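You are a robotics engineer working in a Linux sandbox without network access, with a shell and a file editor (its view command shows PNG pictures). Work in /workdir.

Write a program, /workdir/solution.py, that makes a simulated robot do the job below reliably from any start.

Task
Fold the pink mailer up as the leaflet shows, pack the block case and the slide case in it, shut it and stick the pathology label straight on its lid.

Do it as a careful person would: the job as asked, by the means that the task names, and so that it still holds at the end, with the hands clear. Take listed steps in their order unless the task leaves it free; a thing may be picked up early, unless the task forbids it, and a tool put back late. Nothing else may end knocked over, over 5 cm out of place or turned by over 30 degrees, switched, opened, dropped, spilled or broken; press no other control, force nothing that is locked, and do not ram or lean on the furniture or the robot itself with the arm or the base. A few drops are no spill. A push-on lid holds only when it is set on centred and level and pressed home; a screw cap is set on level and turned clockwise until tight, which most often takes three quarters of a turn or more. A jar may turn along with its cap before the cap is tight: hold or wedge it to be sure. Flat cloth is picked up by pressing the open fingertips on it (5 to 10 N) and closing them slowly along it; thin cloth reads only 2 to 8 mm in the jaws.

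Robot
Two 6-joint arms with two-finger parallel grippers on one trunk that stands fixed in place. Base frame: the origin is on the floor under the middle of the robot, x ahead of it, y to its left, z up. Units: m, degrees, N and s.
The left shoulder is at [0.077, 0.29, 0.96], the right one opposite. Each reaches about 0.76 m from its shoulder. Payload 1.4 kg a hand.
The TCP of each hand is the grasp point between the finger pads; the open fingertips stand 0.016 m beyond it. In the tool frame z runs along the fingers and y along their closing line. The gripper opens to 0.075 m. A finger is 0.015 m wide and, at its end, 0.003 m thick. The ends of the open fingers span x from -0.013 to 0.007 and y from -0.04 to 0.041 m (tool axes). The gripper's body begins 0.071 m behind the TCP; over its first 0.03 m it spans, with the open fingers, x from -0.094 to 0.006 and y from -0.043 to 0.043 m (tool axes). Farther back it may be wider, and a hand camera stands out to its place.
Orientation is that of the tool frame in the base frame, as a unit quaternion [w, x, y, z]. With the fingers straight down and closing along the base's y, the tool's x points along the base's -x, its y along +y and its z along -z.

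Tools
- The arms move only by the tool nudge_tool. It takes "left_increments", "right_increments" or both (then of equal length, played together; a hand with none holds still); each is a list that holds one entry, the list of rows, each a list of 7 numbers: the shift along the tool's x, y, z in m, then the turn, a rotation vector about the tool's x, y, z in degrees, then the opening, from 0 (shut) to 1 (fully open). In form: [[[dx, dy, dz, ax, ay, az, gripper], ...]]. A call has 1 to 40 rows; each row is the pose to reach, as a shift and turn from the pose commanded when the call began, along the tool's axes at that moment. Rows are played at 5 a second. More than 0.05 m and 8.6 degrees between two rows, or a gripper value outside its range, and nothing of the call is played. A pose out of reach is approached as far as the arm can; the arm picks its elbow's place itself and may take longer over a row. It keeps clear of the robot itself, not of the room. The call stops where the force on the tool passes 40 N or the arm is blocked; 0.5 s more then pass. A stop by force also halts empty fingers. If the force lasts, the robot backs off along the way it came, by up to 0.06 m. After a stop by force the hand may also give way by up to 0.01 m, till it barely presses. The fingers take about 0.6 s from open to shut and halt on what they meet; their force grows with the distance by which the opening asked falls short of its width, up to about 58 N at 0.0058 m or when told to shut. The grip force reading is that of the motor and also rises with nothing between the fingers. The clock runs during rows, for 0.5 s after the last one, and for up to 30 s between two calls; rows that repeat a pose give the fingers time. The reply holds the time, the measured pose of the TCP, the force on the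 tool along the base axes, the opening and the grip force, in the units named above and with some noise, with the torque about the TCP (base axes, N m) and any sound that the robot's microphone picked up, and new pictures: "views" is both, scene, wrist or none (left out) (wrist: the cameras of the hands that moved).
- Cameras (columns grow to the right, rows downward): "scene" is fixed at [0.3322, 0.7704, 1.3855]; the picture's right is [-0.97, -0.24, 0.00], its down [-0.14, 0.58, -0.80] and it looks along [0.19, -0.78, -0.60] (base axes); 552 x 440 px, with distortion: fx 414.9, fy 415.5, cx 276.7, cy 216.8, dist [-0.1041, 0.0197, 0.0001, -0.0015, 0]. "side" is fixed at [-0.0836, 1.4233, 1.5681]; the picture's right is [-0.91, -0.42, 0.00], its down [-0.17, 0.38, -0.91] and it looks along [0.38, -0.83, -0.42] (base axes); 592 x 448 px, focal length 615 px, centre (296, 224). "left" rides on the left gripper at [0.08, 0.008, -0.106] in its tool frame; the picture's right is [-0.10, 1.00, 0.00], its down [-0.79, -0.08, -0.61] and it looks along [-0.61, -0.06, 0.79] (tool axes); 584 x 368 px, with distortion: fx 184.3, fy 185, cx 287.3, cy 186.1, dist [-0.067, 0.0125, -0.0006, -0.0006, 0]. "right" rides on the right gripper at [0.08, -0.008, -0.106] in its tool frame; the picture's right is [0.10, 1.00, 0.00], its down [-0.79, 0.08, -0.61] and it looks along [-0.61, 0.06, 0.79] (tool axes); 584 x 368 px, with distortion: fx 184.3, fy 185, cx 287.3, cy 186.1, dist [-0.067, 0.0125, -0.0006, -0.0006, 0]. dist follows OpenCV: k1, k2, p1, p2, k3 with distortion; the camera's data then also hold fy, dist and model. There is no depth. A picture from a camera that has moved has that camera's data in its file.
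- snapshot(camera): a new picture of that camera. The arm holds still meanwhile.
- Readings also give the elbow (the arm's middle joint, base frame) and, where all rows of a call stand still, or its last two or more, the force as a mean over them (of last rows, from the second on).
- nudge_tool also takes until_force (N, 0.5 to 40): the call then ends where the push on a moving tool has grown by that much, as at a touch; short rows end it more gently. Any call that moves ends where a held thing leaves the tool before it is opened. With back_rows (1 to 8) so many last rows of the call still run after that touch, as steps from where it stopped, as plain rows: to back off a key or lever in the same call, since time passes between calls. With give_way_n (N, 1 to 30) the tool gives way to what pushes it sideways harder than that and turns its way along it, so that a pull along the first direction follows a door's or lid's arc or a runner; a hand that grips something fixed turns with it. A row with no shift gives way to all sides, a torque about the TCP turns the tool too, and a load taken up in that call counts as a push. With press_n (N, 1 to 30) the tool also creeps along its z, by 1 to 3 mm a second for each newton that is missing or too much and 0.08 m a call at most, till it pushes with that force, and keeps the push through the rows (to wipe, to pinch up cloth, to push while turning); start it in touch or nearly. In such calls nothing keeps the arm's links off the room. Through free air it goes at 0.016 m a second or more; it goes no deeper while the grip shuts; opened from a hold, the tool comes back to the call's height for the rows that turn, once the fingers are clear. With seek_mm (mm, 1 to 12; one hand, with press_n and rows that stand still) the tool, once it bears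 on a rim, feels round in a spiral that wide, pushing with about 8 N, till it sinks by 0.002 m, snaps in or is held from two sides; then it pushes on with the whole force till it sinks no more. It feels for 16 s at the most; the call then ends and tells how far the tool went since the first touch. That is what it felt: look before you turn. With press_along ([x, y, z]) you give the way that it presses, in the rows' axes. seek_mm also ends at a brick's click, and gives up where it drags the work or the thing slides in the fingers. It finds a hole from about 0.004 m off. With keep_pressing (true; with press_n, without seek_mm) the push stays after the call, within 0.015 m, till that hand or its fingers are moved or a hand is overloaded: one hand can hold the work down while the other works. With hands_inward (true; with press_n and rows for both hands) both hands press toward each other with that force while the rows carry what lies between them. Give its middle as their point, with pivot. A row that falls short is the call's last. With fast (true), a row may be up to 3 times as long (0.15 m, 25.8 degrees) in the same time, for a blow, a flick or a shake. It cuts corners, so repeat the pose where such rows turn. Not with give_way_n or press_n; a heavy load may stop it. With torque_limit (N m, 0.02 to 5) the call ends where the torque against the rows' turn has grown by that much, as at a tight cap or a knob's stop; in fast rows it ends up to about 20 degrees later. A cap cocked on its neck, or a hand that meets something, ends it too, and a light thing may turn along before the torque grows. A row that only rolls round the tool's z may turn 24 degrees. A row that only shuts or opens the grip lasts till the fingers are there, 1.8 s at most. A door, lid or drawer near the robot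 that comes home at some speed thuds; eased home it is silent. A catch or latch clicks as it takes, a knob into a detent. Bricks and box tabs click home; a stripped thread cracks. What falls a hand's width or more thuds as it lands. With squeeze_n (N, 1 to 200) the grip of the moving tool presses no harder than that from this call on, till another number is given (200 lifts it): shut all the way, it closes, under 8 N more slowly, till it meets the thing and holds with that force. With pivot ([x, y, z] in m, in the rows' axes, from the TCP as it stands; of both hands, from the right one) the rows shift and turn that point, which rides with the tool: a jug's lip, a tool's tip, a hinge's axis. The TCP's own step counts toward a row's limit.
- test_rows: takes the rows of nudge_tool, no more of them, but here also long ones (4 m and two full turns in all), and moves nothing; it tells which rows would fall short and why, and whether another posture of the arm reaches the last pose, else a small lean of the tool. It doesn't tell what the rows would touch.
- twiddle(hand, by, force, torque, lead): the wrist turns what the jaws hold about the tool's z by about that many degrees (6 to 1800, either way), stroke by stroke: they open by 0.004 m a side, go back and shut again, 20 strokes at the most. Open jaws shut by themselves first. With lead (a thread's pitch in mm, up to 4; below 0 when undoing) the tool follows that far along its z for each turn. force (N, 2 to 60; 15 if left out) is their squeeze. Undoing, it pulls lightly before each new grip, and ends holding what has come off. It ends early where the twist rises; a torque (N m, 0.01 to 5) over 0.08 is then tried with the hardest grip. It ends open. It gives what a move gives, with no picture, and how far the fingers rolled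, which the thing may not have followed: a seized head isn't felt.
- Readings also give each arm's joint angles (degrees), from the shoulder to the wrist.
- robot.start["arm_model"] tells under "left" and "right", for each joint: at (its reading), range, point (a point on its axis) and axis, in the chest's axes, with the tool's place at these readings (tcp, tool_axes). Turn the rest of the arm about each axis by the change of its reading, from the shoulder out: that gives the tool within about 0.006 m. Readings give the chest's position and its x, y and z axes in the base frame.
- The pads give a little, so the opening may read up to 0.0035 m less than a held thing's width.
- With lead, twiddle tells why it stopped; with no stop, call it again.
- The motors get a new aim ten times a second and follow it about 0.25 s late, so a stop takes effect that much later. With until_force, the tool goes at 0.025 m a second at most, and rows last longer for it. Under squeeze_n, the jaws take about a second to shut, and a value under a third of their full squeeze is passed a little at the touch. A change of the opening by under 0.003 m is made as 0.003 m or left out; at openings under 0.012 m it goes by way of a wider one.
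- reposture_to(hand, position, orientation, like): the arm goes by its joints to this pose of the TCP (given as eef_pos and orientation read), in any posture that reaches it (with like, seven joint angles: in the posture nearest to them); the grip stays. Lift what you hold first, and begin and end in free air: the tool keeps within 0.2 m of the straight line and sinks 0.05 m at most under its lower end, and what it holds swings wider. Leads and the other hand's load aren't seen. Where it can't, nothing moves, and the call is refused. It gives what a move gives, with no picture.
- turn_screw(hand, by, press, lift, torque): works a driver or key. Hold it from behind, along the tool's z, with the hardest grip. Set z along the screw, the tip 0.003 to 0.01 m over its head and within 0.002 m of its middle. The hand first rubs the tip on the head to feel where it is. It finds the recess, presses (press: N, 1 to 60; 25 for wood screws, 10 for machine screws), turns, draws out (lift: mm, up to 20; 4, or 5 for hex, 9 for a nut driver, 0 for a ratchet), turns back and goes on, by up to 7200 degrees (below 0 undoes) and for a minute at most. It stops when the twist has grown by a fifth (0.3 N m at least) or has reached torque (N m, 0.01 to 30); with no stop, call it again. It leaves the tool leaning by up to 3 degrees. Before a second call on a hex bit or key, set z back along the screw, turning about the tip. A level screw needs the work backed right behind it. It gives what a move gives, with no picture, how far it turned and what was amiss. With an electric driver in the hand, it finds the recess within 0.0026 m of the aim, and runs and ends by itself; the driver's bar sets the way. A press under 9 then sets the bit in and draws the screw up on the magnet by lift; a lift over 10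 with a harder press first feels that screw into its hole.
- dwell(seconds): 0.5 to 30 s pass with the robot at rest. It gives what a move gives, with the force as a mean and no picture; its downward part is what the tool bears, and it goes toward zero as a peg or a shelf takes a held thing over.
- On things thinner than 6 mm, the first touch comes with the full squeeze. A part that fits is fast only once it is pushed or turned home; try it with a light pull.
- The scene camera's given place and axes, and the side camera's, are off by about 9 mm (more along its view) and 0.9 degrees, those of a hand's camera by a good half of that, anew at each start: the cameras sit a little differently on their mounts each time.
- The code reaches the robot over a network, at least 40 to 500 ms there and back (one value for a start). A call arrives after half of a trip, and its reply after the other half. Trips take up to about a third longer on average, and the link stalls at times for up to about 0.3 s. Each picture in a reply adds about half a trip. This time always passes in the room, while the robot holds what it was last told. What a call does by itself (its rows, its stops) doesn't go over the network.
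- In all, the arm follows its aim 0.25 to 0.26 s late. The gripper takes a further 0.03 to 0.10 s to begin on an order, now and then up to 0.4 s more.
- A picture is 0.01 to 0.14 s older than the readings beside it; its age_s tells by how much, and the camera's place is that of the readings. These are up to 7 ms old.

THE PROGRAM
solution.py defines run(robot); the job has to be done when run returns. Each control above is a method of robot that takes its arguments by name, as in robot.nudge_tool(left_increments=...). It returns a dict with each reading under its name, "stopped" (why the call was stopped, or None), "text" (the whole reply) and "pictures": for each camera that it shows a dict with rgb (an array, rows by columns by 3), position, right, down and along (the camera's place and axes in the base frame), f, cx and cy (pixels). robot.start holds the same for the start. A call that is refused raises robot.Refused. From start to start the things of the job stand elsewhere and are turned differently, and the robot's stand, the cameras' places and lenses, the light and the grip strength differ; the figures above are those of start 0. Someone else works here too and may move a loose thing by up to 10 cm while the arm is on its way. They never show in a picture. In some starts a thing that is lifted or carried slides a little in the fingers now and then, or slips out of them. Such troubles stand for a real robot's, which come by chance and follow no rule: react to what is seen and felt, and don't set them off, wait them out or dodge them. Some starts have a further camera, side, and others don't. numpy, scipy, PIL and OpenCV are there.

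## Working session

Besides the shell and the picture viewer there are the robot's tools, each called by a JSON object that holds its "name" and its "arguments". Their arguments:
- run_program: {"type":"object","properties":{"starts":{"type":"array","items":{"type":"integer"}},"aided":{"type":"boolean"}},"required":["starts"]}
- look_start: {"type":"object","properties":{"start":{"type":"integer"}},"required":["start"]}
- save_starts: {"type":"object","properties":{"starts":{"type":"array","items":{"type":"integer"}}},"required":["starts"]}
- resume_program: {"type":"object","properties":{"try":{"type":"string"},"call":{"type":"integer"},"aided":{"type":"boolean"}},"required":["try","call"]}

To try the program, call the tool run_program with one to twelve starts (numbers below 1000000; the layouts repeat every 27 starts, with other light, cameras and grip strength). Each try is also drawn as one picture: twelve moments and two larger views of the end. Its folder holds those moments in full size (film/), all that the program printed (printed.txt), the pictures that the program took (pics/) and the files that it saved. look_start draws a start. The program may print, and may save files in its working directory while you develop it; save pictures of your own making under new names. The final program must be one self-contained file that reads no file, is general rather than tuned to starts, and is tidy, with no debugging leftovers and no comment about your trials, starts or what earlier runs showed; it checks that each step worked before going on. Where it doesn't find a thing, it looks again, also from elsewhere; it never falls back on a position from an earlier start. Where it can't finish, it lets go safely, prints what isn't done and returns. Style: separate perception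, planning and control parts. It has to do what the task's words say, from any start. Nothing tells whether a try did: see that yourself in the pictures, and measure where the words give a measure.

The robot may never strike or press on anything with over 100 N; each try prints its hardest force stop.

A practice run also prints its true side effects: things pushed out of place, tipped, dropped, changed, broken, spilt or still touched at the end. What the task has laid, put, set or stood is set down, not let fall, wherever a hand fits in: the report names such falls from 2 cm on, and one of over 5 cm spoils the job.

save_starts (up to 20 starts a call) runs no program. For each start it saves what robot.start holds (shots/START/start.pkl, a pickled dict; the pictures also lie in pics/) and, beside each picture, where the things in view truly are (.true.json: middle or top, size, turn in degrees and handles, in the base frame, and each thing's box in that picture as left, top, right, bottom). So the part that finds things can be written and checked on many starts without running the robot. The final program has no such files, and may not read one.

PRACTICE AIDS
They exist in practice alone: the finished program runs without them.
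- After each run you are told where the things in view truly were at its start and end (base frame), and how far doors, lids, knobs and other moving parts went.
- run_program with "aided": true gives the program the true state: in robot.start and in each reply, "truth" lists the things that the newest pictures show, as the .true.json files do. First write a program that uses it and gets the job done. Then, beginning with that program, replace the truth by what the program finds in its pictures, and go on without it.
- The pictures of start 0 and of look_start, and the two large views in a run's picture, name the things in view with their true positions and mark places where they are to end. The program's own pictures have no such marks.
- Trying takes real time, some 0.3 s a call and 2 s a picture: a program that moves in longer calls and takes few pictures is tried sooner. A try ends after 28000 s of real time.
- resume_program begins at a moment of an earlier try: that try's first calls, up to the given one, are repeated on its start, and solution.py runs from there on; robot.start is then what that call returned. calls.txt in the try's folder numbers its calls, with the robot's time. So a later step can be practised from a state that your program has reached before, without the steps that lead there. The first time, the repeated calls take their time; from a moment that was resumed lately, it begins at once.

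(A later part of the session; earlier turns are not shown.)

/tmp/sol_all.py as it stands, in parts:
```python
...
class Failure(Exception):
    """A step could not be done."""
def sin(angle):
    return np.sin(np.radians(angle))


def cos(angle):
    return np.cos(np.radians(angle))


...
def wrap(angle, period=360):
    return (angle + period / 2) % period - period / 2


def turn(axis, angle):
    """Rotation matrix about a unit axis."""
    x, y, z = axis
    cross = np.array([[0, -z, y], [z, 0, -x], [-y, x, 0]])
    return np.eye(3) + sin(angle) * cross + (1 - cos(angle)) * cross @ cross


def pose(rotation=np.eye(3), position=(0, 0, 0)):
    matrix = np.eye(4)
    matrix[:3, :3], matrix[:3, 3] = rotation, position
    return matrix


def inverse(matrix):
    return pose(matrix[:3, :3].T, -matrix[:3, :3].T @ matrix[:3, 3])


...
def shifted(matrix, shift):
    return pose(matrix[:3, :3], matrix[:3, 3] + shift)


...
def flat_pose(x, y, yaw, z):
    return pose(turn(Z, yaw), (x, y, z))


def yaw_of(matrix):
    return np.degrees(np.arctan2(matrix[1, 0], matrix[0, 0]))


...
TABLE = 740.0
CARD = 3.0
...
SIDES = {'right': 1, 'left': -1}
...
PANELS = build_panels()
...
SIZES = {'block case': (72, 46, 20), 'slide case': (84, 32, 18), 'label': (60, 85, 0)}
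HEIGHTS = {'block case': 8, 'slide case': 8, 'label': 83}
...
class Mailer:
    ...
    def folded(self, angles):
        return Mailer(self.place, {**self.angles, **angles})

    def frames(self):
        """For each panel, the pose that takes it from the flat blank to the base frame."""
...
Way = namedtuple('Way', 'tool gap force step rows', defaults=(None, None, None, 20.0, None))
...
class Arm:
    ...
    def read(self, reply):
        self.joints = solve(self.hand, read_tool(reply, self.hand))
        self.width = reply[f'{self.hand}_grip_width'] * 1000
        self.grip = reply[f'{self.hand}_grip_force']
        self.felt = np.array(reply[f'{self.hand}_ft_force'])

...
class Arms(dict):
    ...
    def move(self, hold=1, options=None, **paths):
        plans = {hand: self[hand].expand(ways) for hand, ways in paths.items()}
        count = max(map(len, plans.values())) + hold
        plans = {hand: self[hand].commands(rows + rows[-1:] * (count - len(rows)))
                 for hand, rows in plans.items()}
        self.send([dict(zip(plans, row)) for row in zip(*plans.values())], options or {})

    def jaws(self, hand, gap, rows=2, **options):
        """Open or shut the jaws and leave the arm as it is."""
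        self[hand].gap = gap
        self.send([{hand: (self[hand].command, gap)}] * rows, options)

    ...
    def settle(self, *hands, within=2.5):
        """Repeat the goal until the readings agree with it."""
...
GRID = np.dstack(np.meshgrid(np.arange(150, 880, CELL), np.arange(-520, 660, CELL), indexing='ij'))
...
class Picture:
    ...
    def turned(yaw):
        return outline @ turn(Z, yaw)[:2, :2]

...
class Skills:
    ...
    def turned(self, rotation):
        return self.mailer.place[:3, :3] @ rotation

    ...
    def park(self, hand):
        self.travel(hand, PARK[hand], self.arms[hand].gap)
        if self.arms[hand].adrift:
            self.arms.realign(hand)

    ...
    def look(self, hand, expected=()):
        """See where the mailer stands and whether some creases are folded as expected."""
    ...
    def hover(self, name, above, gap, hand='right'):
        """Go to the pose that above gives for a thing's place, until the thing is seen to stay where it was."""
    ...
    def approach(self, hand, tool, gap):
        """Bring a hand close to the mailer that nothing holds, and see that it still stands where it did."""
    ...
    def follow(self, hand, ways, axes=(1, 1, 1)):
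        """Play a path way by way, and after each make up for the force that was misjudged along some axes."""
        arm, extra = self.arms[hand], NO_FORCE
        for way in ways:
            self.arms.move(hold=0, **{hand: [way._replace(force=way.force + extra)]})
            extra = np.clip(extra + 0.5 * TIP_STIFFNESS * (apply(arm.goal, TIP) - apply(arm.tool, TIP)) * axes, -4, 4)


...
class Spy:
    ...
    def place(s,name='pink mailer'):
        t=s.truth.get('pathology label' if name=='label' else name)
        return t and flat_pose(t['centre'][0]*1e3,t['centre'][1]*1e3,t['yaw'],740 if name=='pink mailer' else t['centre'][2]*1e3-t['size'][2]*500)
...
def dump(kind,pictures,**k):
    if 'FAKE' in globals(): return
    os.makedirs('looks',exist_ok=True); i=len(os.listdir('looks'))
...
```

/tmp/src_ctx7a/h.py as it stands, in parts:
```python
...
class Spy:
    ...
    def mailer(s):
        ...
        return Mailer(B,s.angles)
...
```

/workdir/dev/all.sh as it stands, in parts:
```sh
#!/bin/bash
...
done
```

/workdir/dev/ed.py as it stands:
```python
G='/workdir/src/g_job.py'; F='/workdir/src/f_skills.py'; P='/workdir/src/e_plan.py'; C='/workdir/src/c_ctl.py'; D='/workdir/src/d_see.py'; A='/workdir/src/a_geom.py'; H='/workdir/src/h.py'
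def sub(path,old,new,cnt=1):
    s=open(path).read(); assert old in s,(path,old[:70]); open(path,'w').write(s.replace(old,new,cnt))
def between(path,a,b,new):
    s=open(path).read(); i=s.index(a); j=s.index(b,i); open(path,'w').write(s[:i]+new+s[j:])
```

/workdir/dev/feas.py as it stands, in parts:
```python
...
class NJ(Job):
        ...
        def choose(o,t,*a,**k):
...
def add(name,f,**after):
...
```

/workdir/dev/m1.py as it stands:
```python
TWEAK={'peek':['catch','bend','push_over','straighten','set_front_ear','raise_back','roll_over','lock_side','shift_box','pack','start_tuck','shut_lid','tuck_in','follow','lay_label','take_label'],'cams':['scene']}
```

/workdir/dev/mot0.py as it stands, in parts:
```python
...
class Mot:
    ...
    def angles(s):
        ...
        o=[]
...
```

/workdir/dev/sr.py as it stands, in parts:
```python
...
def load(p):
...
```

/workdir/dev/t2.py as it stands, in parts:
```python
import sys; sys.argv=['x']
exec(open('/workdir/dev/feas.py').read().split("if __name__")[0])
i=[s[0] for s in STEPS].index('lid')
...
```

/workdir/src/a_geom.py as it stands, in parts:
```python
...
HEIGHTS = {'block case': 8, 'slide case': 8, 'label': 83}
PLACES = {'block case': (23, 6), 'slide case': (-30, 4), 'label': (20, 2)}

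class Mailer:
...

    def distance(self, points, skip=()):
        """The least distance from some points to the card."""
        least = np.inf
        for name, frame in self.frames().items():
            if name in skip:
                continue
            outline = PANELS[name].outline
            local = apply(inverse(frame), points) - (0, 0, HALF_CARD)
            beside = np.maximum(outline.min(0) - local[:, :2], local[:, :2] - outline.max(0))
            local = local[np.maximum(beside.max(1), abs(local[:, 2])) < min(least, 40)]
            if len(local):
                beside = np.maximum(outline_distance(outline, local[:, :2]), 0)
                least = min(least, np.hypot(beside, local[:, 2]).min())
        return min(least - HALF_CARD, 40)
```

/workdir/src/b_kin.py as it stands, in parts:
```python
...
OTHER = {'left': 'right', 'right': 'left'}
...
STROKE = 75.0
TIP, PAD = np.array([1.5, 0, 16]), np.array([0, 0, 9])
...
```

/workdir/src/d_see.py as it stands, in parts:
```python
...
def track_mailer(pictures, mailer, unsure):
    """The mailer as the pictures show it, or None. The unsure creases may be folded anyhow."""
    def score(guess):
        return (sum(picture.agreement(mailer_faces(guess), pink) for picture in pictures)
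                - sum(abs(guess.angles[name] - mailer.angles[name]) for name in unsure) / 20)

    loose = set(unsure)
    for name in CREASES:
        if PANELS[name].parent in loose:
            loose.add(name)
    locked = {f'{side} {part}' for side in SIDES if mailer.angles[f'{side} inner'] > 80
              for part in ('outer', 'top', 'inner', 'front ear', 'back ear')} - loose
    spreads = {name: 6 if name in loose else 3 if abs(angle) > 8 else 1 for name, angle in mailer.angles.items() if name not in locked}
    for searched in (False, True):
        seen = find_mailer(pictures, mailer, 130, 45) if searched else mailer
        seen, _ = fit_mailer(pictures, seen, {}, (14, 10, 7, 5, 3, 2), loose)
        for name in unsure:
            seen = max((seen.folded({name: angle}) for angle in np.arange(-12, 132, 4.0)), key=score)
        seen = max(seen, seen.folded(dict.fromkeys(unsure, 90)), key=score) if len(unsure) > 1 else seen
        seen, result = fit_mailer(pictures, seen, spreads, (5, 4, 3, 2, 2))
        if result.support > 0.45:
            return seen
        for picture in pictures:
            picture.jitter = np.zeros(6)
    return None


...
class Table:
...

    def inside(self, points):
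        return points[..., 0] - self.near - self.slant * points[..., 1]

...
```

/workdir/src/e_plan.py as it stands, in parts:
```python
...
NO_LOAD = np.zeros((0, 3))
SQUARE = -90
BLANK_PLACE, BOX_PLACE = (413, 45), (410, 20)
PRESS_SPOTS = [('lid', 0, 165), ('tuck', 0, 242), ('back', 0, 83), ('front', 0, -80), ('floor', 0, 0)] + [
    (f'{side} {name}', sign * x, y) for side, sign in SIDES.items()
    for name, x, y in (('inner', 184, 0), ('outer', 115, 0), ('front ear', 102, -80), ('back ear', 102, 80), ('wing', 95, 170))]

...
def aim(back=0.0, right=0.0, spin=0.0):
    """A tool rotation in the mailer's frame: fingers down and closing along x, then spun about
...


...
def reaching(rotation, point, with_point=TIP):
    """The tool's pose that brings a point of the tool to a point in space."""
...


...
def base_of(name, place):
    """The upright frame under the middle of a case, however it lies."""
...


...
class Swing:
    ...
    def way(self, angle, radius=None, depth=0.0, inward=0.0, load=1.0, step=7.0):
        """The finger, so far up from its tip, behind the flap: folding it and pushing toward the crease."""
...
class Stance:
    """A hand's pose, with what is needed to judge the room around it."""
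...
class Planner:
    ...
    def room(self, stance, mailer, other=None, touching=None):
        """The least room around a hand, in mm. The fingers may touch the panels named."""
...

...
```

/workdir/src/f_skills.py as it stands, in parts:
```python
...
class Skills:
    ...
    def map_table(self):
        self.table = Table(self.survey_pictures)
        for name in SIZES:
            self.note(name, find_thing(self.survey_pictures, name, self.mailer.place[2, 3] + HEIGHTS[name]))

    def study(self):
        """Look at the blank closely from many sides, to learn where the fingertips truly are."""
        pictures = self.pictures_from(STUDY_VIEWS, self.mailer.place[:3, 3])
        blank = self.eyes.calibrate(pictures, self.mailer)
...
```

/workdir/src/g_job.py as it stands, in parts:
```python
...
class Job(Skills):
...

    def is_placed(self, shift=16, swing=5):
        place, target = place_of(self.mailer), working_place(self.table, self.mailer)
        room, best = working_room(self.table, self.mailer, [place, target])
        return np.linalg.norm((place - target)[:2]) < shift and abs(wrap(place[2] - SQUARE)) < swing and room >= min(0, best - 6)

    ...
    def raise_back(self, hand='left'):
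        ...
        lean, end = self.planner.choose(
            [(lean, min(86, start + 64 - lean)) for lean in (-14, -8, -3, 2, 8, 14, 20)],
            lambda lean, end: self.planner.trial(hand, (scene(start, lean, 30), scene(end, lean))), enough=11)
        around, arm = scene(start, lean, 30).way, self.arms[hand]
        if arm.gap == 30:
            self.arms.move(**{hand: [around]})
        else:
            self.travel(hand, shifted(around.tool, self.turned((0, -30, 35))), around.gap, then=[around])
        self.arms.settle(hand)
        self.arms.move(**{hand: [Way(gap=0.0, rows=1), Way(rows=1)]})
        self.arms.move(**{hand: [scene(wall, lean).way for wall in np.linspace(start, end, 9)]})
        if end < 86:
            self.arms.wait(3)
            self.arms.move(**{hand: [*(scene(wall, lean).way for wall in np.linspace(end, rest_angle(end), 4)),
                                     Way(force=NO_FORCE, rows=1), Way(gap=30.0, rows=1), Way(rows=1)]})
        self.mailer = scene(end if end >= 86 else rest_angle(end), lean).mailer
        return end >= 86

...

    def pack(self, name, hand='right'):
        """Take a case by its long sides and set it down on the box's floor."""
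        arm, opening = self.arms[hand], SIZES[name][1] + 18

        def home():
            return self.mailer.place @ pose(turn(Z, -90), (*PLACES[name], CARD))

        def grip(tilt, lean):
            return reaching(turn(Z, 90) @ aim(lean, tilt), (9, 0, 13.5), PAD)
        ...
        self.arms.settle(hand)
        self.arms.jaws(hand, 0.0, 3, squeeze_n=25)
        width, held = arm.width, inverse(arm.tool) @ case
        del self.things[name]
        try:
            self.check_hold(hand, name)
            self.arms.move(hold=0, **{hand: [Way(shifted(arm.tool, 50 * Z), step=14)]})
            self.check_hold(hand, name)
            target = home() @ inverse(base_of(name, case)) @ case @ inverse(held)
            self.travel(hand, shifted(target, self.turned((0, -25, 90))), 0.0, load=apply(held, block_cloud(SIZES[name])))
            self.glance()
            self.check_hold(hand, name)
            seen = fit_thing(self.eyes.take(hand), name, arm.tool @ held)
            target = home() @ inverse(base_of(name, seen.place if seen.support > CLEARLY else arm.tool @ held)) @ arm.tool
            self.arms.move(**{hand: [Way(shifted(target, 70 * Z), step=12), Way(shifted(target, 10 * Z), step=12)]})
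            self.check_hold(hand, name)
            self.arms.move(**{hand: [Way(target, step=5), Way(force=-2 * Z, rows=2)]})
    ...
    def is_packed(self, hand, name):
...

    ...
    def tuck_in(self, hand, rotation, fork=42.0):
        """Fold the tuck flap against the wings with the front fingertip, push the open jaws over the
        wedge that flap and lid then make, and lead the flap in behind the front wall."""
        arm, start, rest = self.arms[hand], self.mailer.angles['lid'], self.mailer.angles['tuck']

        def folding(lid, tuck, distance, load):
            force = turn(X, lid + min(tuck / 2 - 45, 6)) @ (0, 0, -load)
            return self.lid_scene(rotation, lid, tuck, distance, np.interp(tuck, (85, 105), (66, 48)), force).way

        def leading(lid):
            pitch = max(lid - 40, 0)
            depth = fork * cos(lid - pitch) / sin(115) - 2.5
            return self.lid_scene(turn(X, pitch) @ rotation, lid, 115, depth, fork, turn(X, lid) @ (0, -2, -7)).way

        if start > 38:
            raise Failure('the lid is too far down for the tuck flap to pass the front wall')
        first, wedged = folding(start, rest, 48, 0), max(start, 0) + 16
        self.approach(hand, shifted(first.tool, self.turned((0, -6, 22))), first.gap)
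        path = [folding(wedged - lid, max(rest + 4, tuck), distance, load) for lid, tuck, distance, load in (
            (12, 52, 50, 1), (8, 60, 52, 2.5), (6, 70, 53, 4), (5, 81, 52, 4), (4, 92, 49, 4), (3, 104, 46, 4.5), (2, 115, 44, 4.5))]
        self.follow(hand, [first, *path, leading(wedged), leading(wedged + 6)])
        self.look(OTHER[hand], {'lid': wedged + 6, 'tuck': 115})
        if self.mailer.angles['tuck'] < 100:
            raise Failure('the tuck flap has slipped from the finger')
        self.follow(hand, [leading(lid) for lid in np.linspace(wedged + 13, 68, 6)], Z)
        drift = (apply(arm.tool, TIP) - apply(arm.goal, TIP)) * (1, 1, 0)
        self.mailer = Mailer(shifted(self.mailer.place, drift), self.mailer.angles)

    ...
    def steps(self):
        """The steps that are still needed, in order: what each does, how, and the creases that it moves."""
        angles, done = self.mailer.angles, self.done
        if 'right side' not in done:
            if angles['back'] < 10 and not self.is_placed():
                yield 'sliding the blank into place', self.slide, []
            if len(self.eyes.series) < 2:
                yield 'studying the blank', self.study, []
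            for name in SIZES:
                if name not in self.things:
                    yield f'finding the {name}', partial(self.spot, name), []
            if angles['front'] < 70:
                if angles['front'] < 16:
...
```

```bash
cd /workdir && for r in runs/0[5-7]*; do f=$r/log.txt; [ -f $f ] || continue; l=$(awk '/^== folding the front wall/{p=1;next} /^==/{if(p)exit} p&&/true M/{x=$0} END{print x}' $f | grep -o ' F=[^|]*' | head -1 | cut -c1-40); [ -n "$l" ] && echo -n "$(basename $r | sed 's/_start/:/')$l; "; done; echo; grep -A14 "== packing the block" runs/076_start6/log.txt | cut -c1-170 | head -24; echo; awk '/== packing the block/{n++} n>=1 && n<=2' runs/076_start10/log.txt | cut -c1-170 | head -40
```

```text
056:17 F=57 LFE=21 ; 056:20 F=86 RFE=-11 LFE=-4 ; 059:20 F=87 RFE=-12 LFE=-3 ; 069:1 F=86 RFE=-11 LFE=-4 ; 069:17 F=86 RFE=-11 LFE=-5 ; 069:2 F=86 RFE=-12 LFE=-4 ; 069:4 F=85 RFE=-9 LFE=-3 ; 070:0 F=86 RFE=-11 LFE=-3 ; 070:1 F=87 RFE=-13 LFE=-6 ; 070:17 F=87 RFE=-11 LFE=-5 ; 070:2 F=86 RFE=-12 LFE=-5 ; 070:4 F=86 RFE=-12 LFE=-6 ; 070:8 F=87 RFE=-13 LFE=-7 ; 076:10 F=90 RFE=-25 LFE=-25 ; 076:11 F=90 RFE=-24 LFE=-22 ; 076:12 F=89 RFE=-20 LFE=-18 ; 076:5 F=89 RFE=-20 LFE=-18 ; 076:6 F=89 RFE=-20 LFE=-18 ; 076:7 F=79 RFE=-36 LFE=-36 ; 
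== packing the block case | call 316 551s
   317 travel<park L[-280 -134 175] e[-1.1 -2.3 -0.2] F[1 -2 -0] w23.9
   320 travel<park R[400 -80 177] e[0.5 -0.5 2.0] F[1 3 0] w23.6
   323 travel<park L[-278 -131 176] e[0.4 1.3 1.1] F[-1 2 -1] w23.9
   choose 6 best_grip<hover<pack 9 [10, 30] [141.  95.  20.  50.  53.   6.  18. 218. 225. 216.]
   325 travel<hover R[322 199 61] e[2.7 0.1 0.8] F[1 -3 -0] w74.5 || 
 THING#32 block case 0.31 [637.3 -234.2 746.5]-91.5 err[-23.5 8.7 -1.5]2.5
 FAILURE there is no room for the hands choose<best_grip<hover
   choose -110 best_grip<hover<pack 9 [0, 34] [-110.]
   327 travel<park L[-280 -134 173] e[-1.2 -1.6 -2.0] F[-0 -0 0] w23.9
   328 travel<park R[399 -79 176] e[-0.1 -0.0 1.2] F[0 3 1] w74.5
   329 travel<park L[-278 -131 175] e[0.9 1.5 0.2] F[-0 1 -0] w23.9
   330 travel<visit L[-72 -119 115] e[-1.4 -1.0 -1.0] F[-0 2 -0] w23.9
 SEE#33 0.58 0s [417.7 51.6 -94.7] moved[0.5 -0.8 0.0]-0.2 F=90 B=88 RFE=90 RBE=90 RO=90 RT=85 RI=94 LFE=90 LBE=90 LO=90 LT=86 LI=93
   true M(421 40 1|-97 t0) F=89 B=89? RFE=89 RBE=90? RO=90? RT=82 RI=97? LFE=90 LBE=90 LO=90 LT=81 LI=98 | err [-11.1 -4.7 -0.9]2.3  RT=3 LT=4 LI=-5
== packing the block case | call 332 584s
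   333 travel<park L[-278 -132 172] e[0.5 0.8 -3.0] F[1 -2 -1] w23.9
 FAILURE there is no room for the hands choose<best_grip<hover
   choose -110 best_grip<hover<pack 9 [0, 34] [-110.]
   334 travel<park L[-277 -134 174] e[1.4 -1.5 -1.3] F[1 -1 -1] w23.9
   335 travel<park R[399 -75 175] e[-0.2 1.6 0.5] F[0 2 1] w74.5
   336 travel<park L[-278 -133 174] e[0.2 -0.6 -0.5] F[-0 0 -1] w23.9
   337 travel<visit L[-71 -119 115] e[-0.6 -0.1 -0.3] F[0 2 0] w23.9
 SEE#34 0.62 0s [417.6 52.0 -94.6] moved[-0.4 -0.1 0.0]0.1 F=94 B=88 RFE=90 RBE=90 RO=90 RT=85 RI=94 LFE=90 LBE=90 LO=90 LT=86 LI=93

== packing the block case | call 371 657s
   372 travel<park L[-295 -112 173] e[0.6 -0.8 -2.4] F[1 -1 -2] w23.8
   375 travel<park R[386 -109 177] e[2.2 -0.5 0.9] F[-0 -0 -0] w24.5
   378 travel<park L[-295 -110 178] e[0.4 1.7 2.6] F[-1 2 0] w23.8
   choose 6 best_grip<hover<pack 9 [10, 30] [166.  87.  20.  50.  53.   6.  17. 245. 261. 242.]
   380 travel<hover R[347 176 58] e[1.2 -4.4 -1.3] F[-1 -3 -0] w75.0 || 
 THING#43 block case 0.19 [592.6 -294.8 744.4]-85.6 err[2.8 -0.6 -3.6]0.4
   choose 6 best_grip<hover<pack 9 [10, 30] [166.  87.  20.  50.  53.   6.  17. 245. 261. 242.]
   choose 6 best_grip<pack 9 [10, 30] [166.  87.  20.  50.  53.   6.  17. 245. 261. 242.]
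   choose 6 best_grip<pack 9 [10, 30] [166.  87.  20.  50.  53.   6.  17. 245. 261. 242.]
   383 pack R[344 180 16] e[-0.5 2.8 3.5] F[0 1 0] w64.0 || 
   384 settle<pack R[347 180 16] e[2.3 3.0 3.4] F[1 2 2] w64.0
   385 settle<pack R[344 180 16] e[-0.7 3.1 3.3] F[0 4 2] w64.0
   388 pack R[343 181 61] e[0.0 0.8 -5.4] F[-0 -0 -1] w47.5 g22 || 
   >> 389 stopped in row 9 (right hand): the held thing left the tool; the commanded pose is now the measured one
   391 travel<pack R[25 -32 99] e[-2.7 -7.0 -4.4] F[-0 -0 0] w0.0 || 
 SEE#44 0.74 0s [420.0 42.2 -90.9] moved[1.5 1.3 0.0]-0.7 F=91 B=88 RFE=90 RBE=90 RO=90 RT=85 RI=94 LFE=90 LBE=90 LO=90 LT=84 LI=94
   true M(421 45 1|-91 t0) F=89 B=89 RFE=90 RBE=90 RO=90 RT=80 RI=100 LFE=90? LBE=90? LO=90? LT=80 LI=100? | err [2.8 -0.9 -1.8]0.1  LT=5 RI=-6 RT=6
 FAILURE the block case is not in the hand check_hold<pack
   396 pack R[26 -38 183] e[-0.1 0.4 -5.3] F[-0 1 -0] w59.5 || 
   397 travel<park L[-296 -119 173] e[0.4 -2.7 -2.7] F[1 -2 -1] w23.8
   400 travel<park R[387 -104 176] e[2.6 1.5 -0.1] F[-0 2 1] w59.5
   403 travel<park L[-296 -115 177] e[-0.3 1.1 1.0] F[-1 2 -0] w23.8
   404 travel<visit L[-80 -113 115] e[-2.0 1.0 -0.2] F[-0 2 -1] w23.8
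 SEE#45 0.67 0s [418.3 42.1 -90.2] moved[0.1 -1.7 0.0]0.7 F=94 B=88 RFE=90 RBE=90 RO=90 RT=85 RI=94 LFE=90 LBE=90 LO=90 LT=84 LI=94
   true M(421 45 1|-91 t0) F=89 B=89 RFE=90 RBE=90? RO=90? RT=80? RI=100? LFE=90 LBE=90 LO=90 LT=80 LI=100 | err [2.9 -2.6 -1.8]0.8  LT=5 LI=-6 F=4
== packing the block case | call 406 724s
   407 travel<park L[-297 -110 175] e[0.1 0.7 -0.6] F[-0 -2 -1] w23.8
   408 travel<visit R[40 -12 165] e[-2.1 -4.3 3.8] F[-2 2 0] w59.5
 LIES#46 block case False
   410 travel<visit R[72 -24 151] e[2.4 0.6 -2.0] F[-1 1 0] w59.5
 LIES#47 block case False
   412 travel<visit R[25 -28 157] e[2.1 -1.1 -2.1] F[3 -3 -0] w59.5
 LIES#48 block case False
   414 travel<visit R[98 -43 136] e[3.6 -0.6 -1.6] F[-0 2 -0] w59.5
 LIES#49 block case False
 THING#50 block case 0.67 NONE
   417 travel<visit R[244 57 126] e[2.3 -1.1 -1.6] F[0 -3 0] w59.5
 THING#51 block case 0.37 [632.0 -411.7 740.7]-105.3 err[8.3 4.8 -3.3]-9.3
 FAILURE there is no room for the hands choose<best_grip<hover
```

```bash
cd /workdir && cat > /tmp/e1.py <<'EOF'
exec(open('/workdir/dev/ed.py').read())
# tray
sub(D,'''    def inside(self, points):
        return points[..., 0] - self.near''','''    def take_up(self, place, half_size):
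        """Count a rectangle as taken."""
        beyond = abs((GRID - place[:2, 3]) @ place[:2, :2]) - half_size
        self.distances = np.minimum(self.distances, np.linalg.norm(beyond.clip(0), axis=2) + beyond.max(2).clip(None, 0))

    def inside(self, points):
        return points[..., 0] - self.near''')
sub(F,'''self.mailer.place[2, 3] + HEIGHTS[name]))

    def study''','''self.mailer.place[2, 3] + HEIGHTS[name]))
        if 'label' in self.things:
            self.table.take_up(self.things['label'] @ pose(position=BOARD_FROM_LABEL), np.divide(BOARD_SIZE, 2))

    def study''')
sub(A,'''PLACES = {''','''BOARD_SIZE, BOARD_FROM_LABEL = (160, 320), (0, -50, 0)
PLACES = {''')
# tracker range
sub(D,'''            seen = max((seen.folded({name: angle}) for angle in np.arange(-12, 132, 4.0)), key=score)
''','''            guesses = (seen.folded({name: angle}) for angle in np.arange(-68, 132, 4.0))
            seen = max((guess for guess in guesses if guess.angles[name] > -14 or guess.may_bend_back(name)), key=score)
''')
sub(A,'''    def distance(self, points, skip=()):''','''    def may_bend_back(self, name):
        """Whether a flap stands free on a raised wall, so that it can be bent the wrong way."""
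        return name.endswith(('ear', 'tuck')) and abs(self.frames()[PANELS[name].parent][2, 2]) < 0.9

    def distance(self, points, skip=()):''')
EOF
python3 /tmp/e1.py; python3 - <<'EOF'
import json,glob,numpy as np
for s in range(27):
    T={}
    for f in glob.glob(f'/workdir/shots/{s}/pics/*.true.json'):
        d=json.load(open(f)); d=d if isinstance(d,list) else d.get('things',d)
        for t in d: T[t['name']]=t
    if s==0: print([k for k in T if 'pink' not in k])
    L=T.get('pathology label'); 
    o=[]
    for n in T:
        if 'pink' in n or n=='pathology label' or not L or 'centre' not in T[n]: continue
        d=(np.array(T[n]['centre'])-L['centre'])[:2]*1e3; a=np.radians(L['yaw']); o.append('%s(%.0f %.0f|%.0f)'%(n[:5],d@[np.cos(a),np.sin(a)],d@[-np.sin(a),np.cos(a)],T[n]['yaw']-L['yaw']))
    if s%3==0 or s in (1,16,26): print(s,L and (np.round(np.array(L['centre'][:2])*1e3),L['yaw']),*o)
EOF
```

```text
['block case', 'slide case', 'pathology label']
0 (array([ 646., -204.]), -102.0) block(0 -101|0) slide(-0 -173|0)
1 (array([ 738., -233.]), -95.0) block(-0 -100|0) slide(-1 -173|0)
3 (array([ 654., -148.]), -96.0) block(-0 -101|0) slide(-1 -173|0)
6 (array([ 677., -298.]), -93.0) block(-1 -100|0) slide(0 -172|0)
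9 (array([ 736., -141.]), -98.0) block(-0 -100|0) slide(0 -173|0)
12 (array([ 656., -250.]), -97.0) block(0 -101|0) slide(1 -172|0)
15 (array([ 667., -248.]), -94.0) block(-1 -100|0) slide(-2 -173|0)
16 (array([ 712., -142.]), -99.0) block(-0 -101|0) slide(0 -173|0)
18 (array([ 662., -143.]), -87.0) block(1 -100|0) slide(1 -172|0)
21 (array([ 628., -232.]), -86.0) block(-1 -100|0) slide(-1 -172|0)
24 (array([ 683., -141.]), -97.0) block(1 -101|0) slide(1 -173|0)
26 (array([ 723., -209.]), -100.0) block(-1 -101|0) slide(-0 -173|0)
```

```bash
cd /workdir && cat > /tmp/e2.py <<'EOF'
exec(open('/workdir/dev/ed.py').read())
between(G,'''    def pack(self, name, hand='right'):''','''        self.arms.settle(hand)
        self.arms.jaws(hand, 0.0, 3, squeeze_n=25)''','''    def home(self, name):
        return self.mailer.place @ pose(turn(Z, -90), (*PLACES[name], CARD))

    def plan_grip(self, hand, name, case):
        """The hand's pose round a case, and the case's pose once the jaws have squared it."""
        def tool(foot, tilt, lean):
            return foot @ reaching(turn(Z, 90) @ aim(lean, tilt), CASE_GRIP, PAD)

        def squared(skew, flip):
            return foot @ pose(turn(Z, flip)) @ reaching(turn(Z, skew), CASE_GRIP, CASE_GRIP)

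        def trial(skew, flip, *leans):
            for (place, gap), height in product(((squared(skew, flip), STROKE), (self.home(name), SIZES[name][1] + 12)), (0, 50)):
                yield self.planner.room(Stance(self.arms[hand], shifted(tool(place, *leans), height * Z), gap), self.mailer, None, ())

        foot = base_of(name, case)
        self.planner.obstacles.pop(name, None)
        skew, flip, *leans = self.planner.choose(product((0, -15, 15, -30, 30), (0, 180), (0, 10), (32, 38, 24)), trial, enough=5)
        return tool(squared(skew, flip), *leans), squared(skew, flip) @ inverse(foot) @ case

    def pack(self, name, hand='right'):
        """Take a case by its long sides and set it down on the box's floor."""
        arm = self.arms[hand]
        self.park(OTHER[hand])
        if name not in self.things and self.is_packed(hand, name):
            return self.done.add(name)
        case = self.hover(name, lambda place: shifted(self.plan_grip(hand, name, place)[0], 45 * Z), STROKE)
        around, case = self.plan_grip(hand, name, case)
        self.arms.move(**{hand: [Way(shifted(around, 36 * Z), step=10), Way(rows=1), Way(around, step=10)]})
''')
s=open(G).read(); s=s.replace('target = home() @','target = self.home(name) @'); open(G,'w').write(s)
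sub(P,'''SQUARE = -90
''','''SQUARE = -90
CASE_GRIP = np.array([9, 0, 13.5])
''')
EOF
cp src/g_job.py /tmp/g_before.py; python3 /tmp/e2.py; ./mk dev/m1.py; sed -n 1,40p dev/feas.py
```

```text
# feasible places per step:  feas.py [step name part ...]
exec(open('/workdir/dev/lib.py').read())
from multiprocessing import Pool
class NA(Arm):
    def __init__(s,h): s.hand=h; s.offsets=np.zeros(6); s.gap=s.width=0.; s.grip=15; s.felt=NO_FORCE; s.joints=solve(h,PARK[h]); s.restart(PARK[h]); s.adrift=False
class NAS(Arms):
    def __init__(s): dict.__init__(s,{h:NA(h) for h in HANDS}); s.clicks=0; s.worst=99
    def play(s,rows,o):
        for h in rows[0]:
            a=s[h]; a.command=rows[-1][h][0]; a.joints=solve(h,a.goal); a.width=max(a.gap,2)
            s.worst=min(s.worst,3*min(joint_room(h,r[h][0]) for r in rows)+ 3)
        s.clicks+=1; return len(rows),False
    def wait(s,t): pass
class NJ(Job):
    def __init__(s,place,angles):
        s.arms=NAS(); s.planner=Planner(s.arms); s.mailer=Mailer(place).folded(angles); s.things={}; s.done=set(); s.least=99; s.eyes=s
        ch=s.planner.choose
        def choose(o,t,*a,**k):
            best=ch(o,t,*a,**k); s.least=min(s.least,min(t(*best))); return best
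        s.planner.choose=choose
    def take(s,*h): return []
    def look(s,h,e=()): s.mailer=s.mailer.folded(dict(e))
    def glance(s,*a,**k): return True
    def check_hold(s,*a): pass
    def check_packed(s,*a): pass
    def spot(s,name,hand='right'): return s.things[name]
    def find_label(s,h,p,t): return p
track_mailer=lambda p,m,u:m
fit_thing=lambda p,n,pl,*a:Sighting(pl,1)
A={}; STEPS=[]
def add(name,f,**after):
    STEPS.append((name,f,dict(A))); A.update({k.replace('_',' '):v for k,v in after.items()})
exec(open('/workdir/dev/feas_steps.py').read())
XS=[int(x) for x in os.environ.get('XS','350 375 400 425 450').split()]; YS=[int(x) for x in os.environ.get('YS','-20 20 60 100 140 175').split()]; YAW=float(os.environ.get('YAW',-90))
def one(a):
    i,x,y=a; name,f,ang=STEPS[i]; j=NJ(flat_pose(x,y,YAW,TABLE),ang)
    j.things={'block case':flat_pose(520,-230,-90,748),'slide case':flat_pose(450,-230,-90,748),'label':flat_pose(620,-230,-90,823)}
    try: f(j); return '%3.0f'%min(j.least,j.arms.worst)
    except Failure as e:
        import traceback; 
```

```bash
cd /workdir && cat > /tmp/e3.py <<'EOF'
exec(open('/workdir/dev/ed.py').read())
between(G,'''    def plan_grip(self''','''    def pack(self''','''    def plan_grip(self, hand, name, case):
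        """The hand's way round a case, and the case's pose once the jaws have squared it."""
        def squared(skew, flip):
            return foot @ pose(turn(Z, flip)) @ reaching(turn(Z, skew), CASE_GRIP, CASE_GRIP)

        def around(place, play, tilt, lean):
            return Way(place @ reaching(turn(Z, 90) @ aim(lean, tilt), CASE_GRIP, PAD), min(SIZES[name][1] + play, STROKE), step=10)

        def ways(skew, flip, *leans):
            return around(squared(skew, flip), 20 + abs(skew) / 2, *leans), around(self.home(name), 12, *leans)

        def trial(*option):
            for way, height in product(ways(*option), (0, 50)):
                yield self.planner.room(Stance(self.arms[hand], shifted(way.tool, height * Z), way.gap), self.mailer, None, ())

        foot = base_of(name, case)
        self.planner.obstacles.pop(name, None)
        option = self.planner.choose(product((0, -15, 15, -30, 30), (0, 180), (0, 10), (30, 38, 24)), trial, enough=5)
        return ways(*option)[0], squared(*option[:2]) @ inverse(foot) @ case

''')
between(G,'''        case = self.hover(name, lambda place: shifted(self.plan_grip''','''        self.arms.settle(hand)
        self.arms.jaws(hand, 0.0, 3, squeeze_n=25)''','''        case = self.hover(name, lambda place: shifted(self.plan_grip(hand, name, place)[0].tool, 45 * Z), STROKE)
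        around, case = self.plan_grip(hand, name, case)
        self.arms.move(**{hand: [around._replace(tool=shifted(around.tool, 36 * Z)), Way(rows=1), around]})
''')
EOF
python3 /tmp/e3.py; ./mk dev/m1.py; cat > dev/gripmap.py <<'EOF'
src=open('/workdir/dev/feas.py').read(); exec(src[:src.index('A={}; STEPS')])
BOX={'front':89,'back':88,**{f'{s} {p}':v for s in SIDES for p,v in (('outer',90),('top',86),('inner',94),('front ear',90),('back ear',90))}}
def one(a):
    name,x,y,yaw=a; j=NJ(flat_pose(420,30,-90,TABLE),BOX)
    try:
        w,c=j.plan_grip('right',name,flat_pose(x,y,yaw,748)); return '%2.0f/%-4.0f'%(j.least,wrap(yaw_of(c)-yaw))
    except Failure: return '   -   '
with Pool(2) as p:
  for yaw in (-90,-130,-170,-40):
    print(yaw)
    for y in (-130,-230,-330,-430): print(y,*p.map(one,[('block case',x,y,yaw) for x in (330,400,470,540,600,630,660,690)]))
EOF
time python3 dev/gripmap.py
```

```text
-90
-130  6/0     6/0     1/-15   6/0     7/0     7/-15     -       -   
-230  6/0     6/0     6/0     6/0     7/0     7/-15   7/-30     -   
-330  6/0     6/0     6/0     6/0     7/0     7/-15   5/-30     -   
-430  6/-180  6/-180  6/-180  6/-180  7/-15   7/-30     -       -   
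-130
-130  6/0     6/0     2/15    6/0     6/0     6/0     7/0     0/-30 
-230  6/0     6/0     6/0     6/0     6/0     6/0     7/0     0/-15 
-330  6/0     6/0     6/0     6/0     6/0     6/0     7/0     0/-30 
-430  6/0     6/0     6/0     6/0     6/0     7/0     7/-15     -   
-170
-130  6/15    6/0     0/-15   3/30    6/0     6/0     7/15    0/0   
-230  6/15    6/0     6/0     6/0     6/0     6/0     6/0     0/0   
-330  6/15    6/0     6/0     6/0     6/0     6/0     6/0     7/15  
-430  6/0     6/0     6/0     6/0     6/0     6/0     6/0     0/0   
-40
-130  6/-180  6/-180  0/-15   6/-30   0/-150  1/-150  0/-150    -   
-230  6/-180  6/-180  6/-180  6/-180  6/-180  6/-180  6/-165  0/-165
-330  6/-180  6/-180  6/-180  6/-180  6/-180  6/-180  6/-180  0/-165
-430  6/-180  6/-180  6/-180  6/-180  6/-180  6/-180  6/-165  0/-165
real	0m7.646s
user	0m12.590s
sys	0m0.222s
```

```bash
cd /workdir && cat > /tmp/e4.py <<'EOF'
exec(open('/workdir/dev/ed.py').read())
between(G,'''        first, wedged = folding(start, rest, 48, 0)''','''        self.follow(hand, [leading(lid) for lid''','''        deeper, wedged = min(self.planner.caution, 7), max(start, 0) + 16
        first = folding(start, rest, 39 - deeper, 0)
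        self.approach(hand, shifted(first.tool, self.turned((0, -6, 22))), first.gap)
        path = [folding(wedged - lid, max(rest + 4, tuck), distance - deeper * (tuck < 90), load) for lid, tuck, distance, load in (
            (12, 52, 40, 1), (8, 60, 42, 2.5), (5, 70, 44, 4), (4, 81, 45, 4.5), (4, 92, 45, 4.5), (3, 104, 44, 5), (2, 115, 44, 5))]
        for ways, lid, tuck in (([first, *path[:5]], wedged - 6, 90), ([*path[5:], leading(wedged), leading(wedged + 6)], wedged + 6, 115)):
            self.follow(hand, ways)
            self.look(OTHER[hand], {'lid': lid, 'tuck': tuck})
            if self.mailer.angles['tuck'] < tuck - 20:
                raise Failure('the tuck flap has slipped from the finger')
''')
sub(G,'''            if angles['back'] < 10 and not self.is_placed():''','''            if angles['back'] < 10 and not self.is_placed(*((16, 5) if angles['left front ear'] < 9 > angles['front'] else (24, 7))):''')
sub(G,'''def is_placed(self, shift=16, swing=5):''','''def is_placed(self, shift, swing):''')
EOF
python3 /tmp/e4.py; ./mk dev/m1.py; time dev/all.sh 9 3 1 16
```

```text
9: slides 3 at [418.0 105.0 -90.0] then [415.0 20.0 -90.0] call 460 831s M   0!
3: slides 2 at [413.0 185.0 -90.0] then [410.0 55.0 -90.0] call 450 802s M   0!
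1: slides 2 at [433.0 45.0 -90.0] then [433.0 45.0 -90.0] call 457 811s M   0!
16: slides 4 at [413.0 105.0 -90.0] then [410.0 20.0 -90.0] call 465 834s M   0!
real	0m47.739s
user	1m32.845s
sys	0m1.018s
```

```bash
cd /workdir && cat dev/edges.json | head -c 600; echo; grep -n "edges" dev/fake.py | cut -c1-200
```

```text
{"0": 269, "1": 361, "2": 205, "3": 262, "4": 217, "5": 255, "6": 258, "7": 217, "8": 274, "9": 346, "10": 307, "11": 245, "12": 277, "13": 281, "14": 258, "15": 312, "16": 336, "17": 272, "18": 315, "19": 235, "20": 266, "21": 270, "22": 220, "23": 259, "24": 278, "25": 218, "26": 375}
12:EDGE=json.load(open('/workdir/dev/edges.json'))[str(N)]
```

```bash
cd /workdir && python3 - <<'EOF'
import json,glob,numpy as np
E=json.load(open('dev/edges.json')); true={1:364,2:232,3:269,4:238,5:279,6:272,7:219,9:372,10:322,11:273,12:263}
o=[]
for s in range(27):
    T={}
    for f in glob.glob(f'/workdir/shots/{s}/pics/*.true.json'):
        d=json.load(open(f)); d=d if isinstance(d,list) else d.get('things',d)
        for t in d: T[t['name']]=t
    L=T['pathology label']['centre']; est=L[0]*1e3-365
    o.append('%d:%d/%d/%s y%d'%(s,E[str(s)],est,true.get(s,''),L[1]*1e3))
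    E[str(s)]=true.get(s,int(max(E[str(s)],(E[str(s)]+est)/2)))
print(*o,sep='  '); json.dump(E,open('dev/edges.json','w'))
EOF
time dev/all.sh $(seq 0 26) | sed 's/\.0//g; s/ -90//g; s/ M  */ /'
```

```text
0:269/281/ y-204  1:361/373/364 y-233  2:205/206/232 y-110  3:262/289/269 y-148  4:217/201/238 y-223  5:255/268/279 y-298  6:258/312/272 y-298  7:217/209/219 y-137  8:274/256/ y-160  9:346/371/372 y-141  10:307/329/322 y-285  11:245/246/273 y-200  12:277/291/263 y-250  13:281/278/ y-282  14:258/277/ y-232  15:312/302/ y-248  16:336/347/ y-142  17:272/276/ y-277  18:315/297/ y-143  19:235/201/ y-179  20:266/299/ y-231  21:270/263/ y-232  22:220/216/ y-254  23:259/262/ y-241  24:278/318/ y-141  25:218/263/ y-176  26:375/358/ y-209
0: slides 2 at [413 145] then [410 20] call 451 796s 0!
1: slides 2 at [433 45] then [433 45] call 457 811s 0!
2: slides 2 at [413 200] then [410 70] call 447 790s 0!
3: slides 2 at [413 185] then [410 55] call 450 802s 0!
4: slides 3 at [413 90] then [410 20] call 456 815s 0!
5: slides 1 at [418 45] then [418 45] call 442 789s 0!
6: slides 1 at [413 45] then [413 45] call 442 785s 0!
7: slides 2 at [413 165] then [410 50] call 450 788s 0!
8: slides 3 at [413 155] then [410 20] call 455 814s 0!
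9: slides 4 at [443 110] then [440 20] call 463 828s 0!
10: slides 2 at [413 45] then [413 45] call 449 804s 0!
11: slides 2 at [413 140] then [410 20] call 451 797s 0!
12: slides 2 at [413 80] then [410 20] call 453 806s 0!
13: slides 1 at [423 45] then [423 45] call 442 790s 0!
14: slides 2 at [413 65] then [410 20] call 453 809s 0!
15: slides 4 at [413 70] then [410 20] call 465 831s 0!
16: slides 4 at [413 105] then [410 20] call 465 834s 0!
17: slides 3 at [413 45] then [413 45] call 452 811s 0!
18: slides 3 at [413 160] then [410 30] call 455 808s 0!
19: slides 2 at [413 125] then [410 20] call 449 794s 0!
20: slides 2 at [420 80 -88.5] then [410 20] call 453 804s 0!
21: slides 2 at [413 70] then [410 20] call 453 806s 0!
22: slides 2 at [413 65] then [410 20] call 453 807s 0!
23: slides 2 at [413 60] then [410 20] call 453 810s 0!
24: slides 4 at [413 110] then [410 20] call 463 825s 0!
25: slides 2 at [413 115] then [410 20] call 451 806s 0!
26: slides 4 at [443 55] then [445 20] call 472 833s 0!
real	5m30.688s
user	10m26.584s
sys	0m5.376s
```

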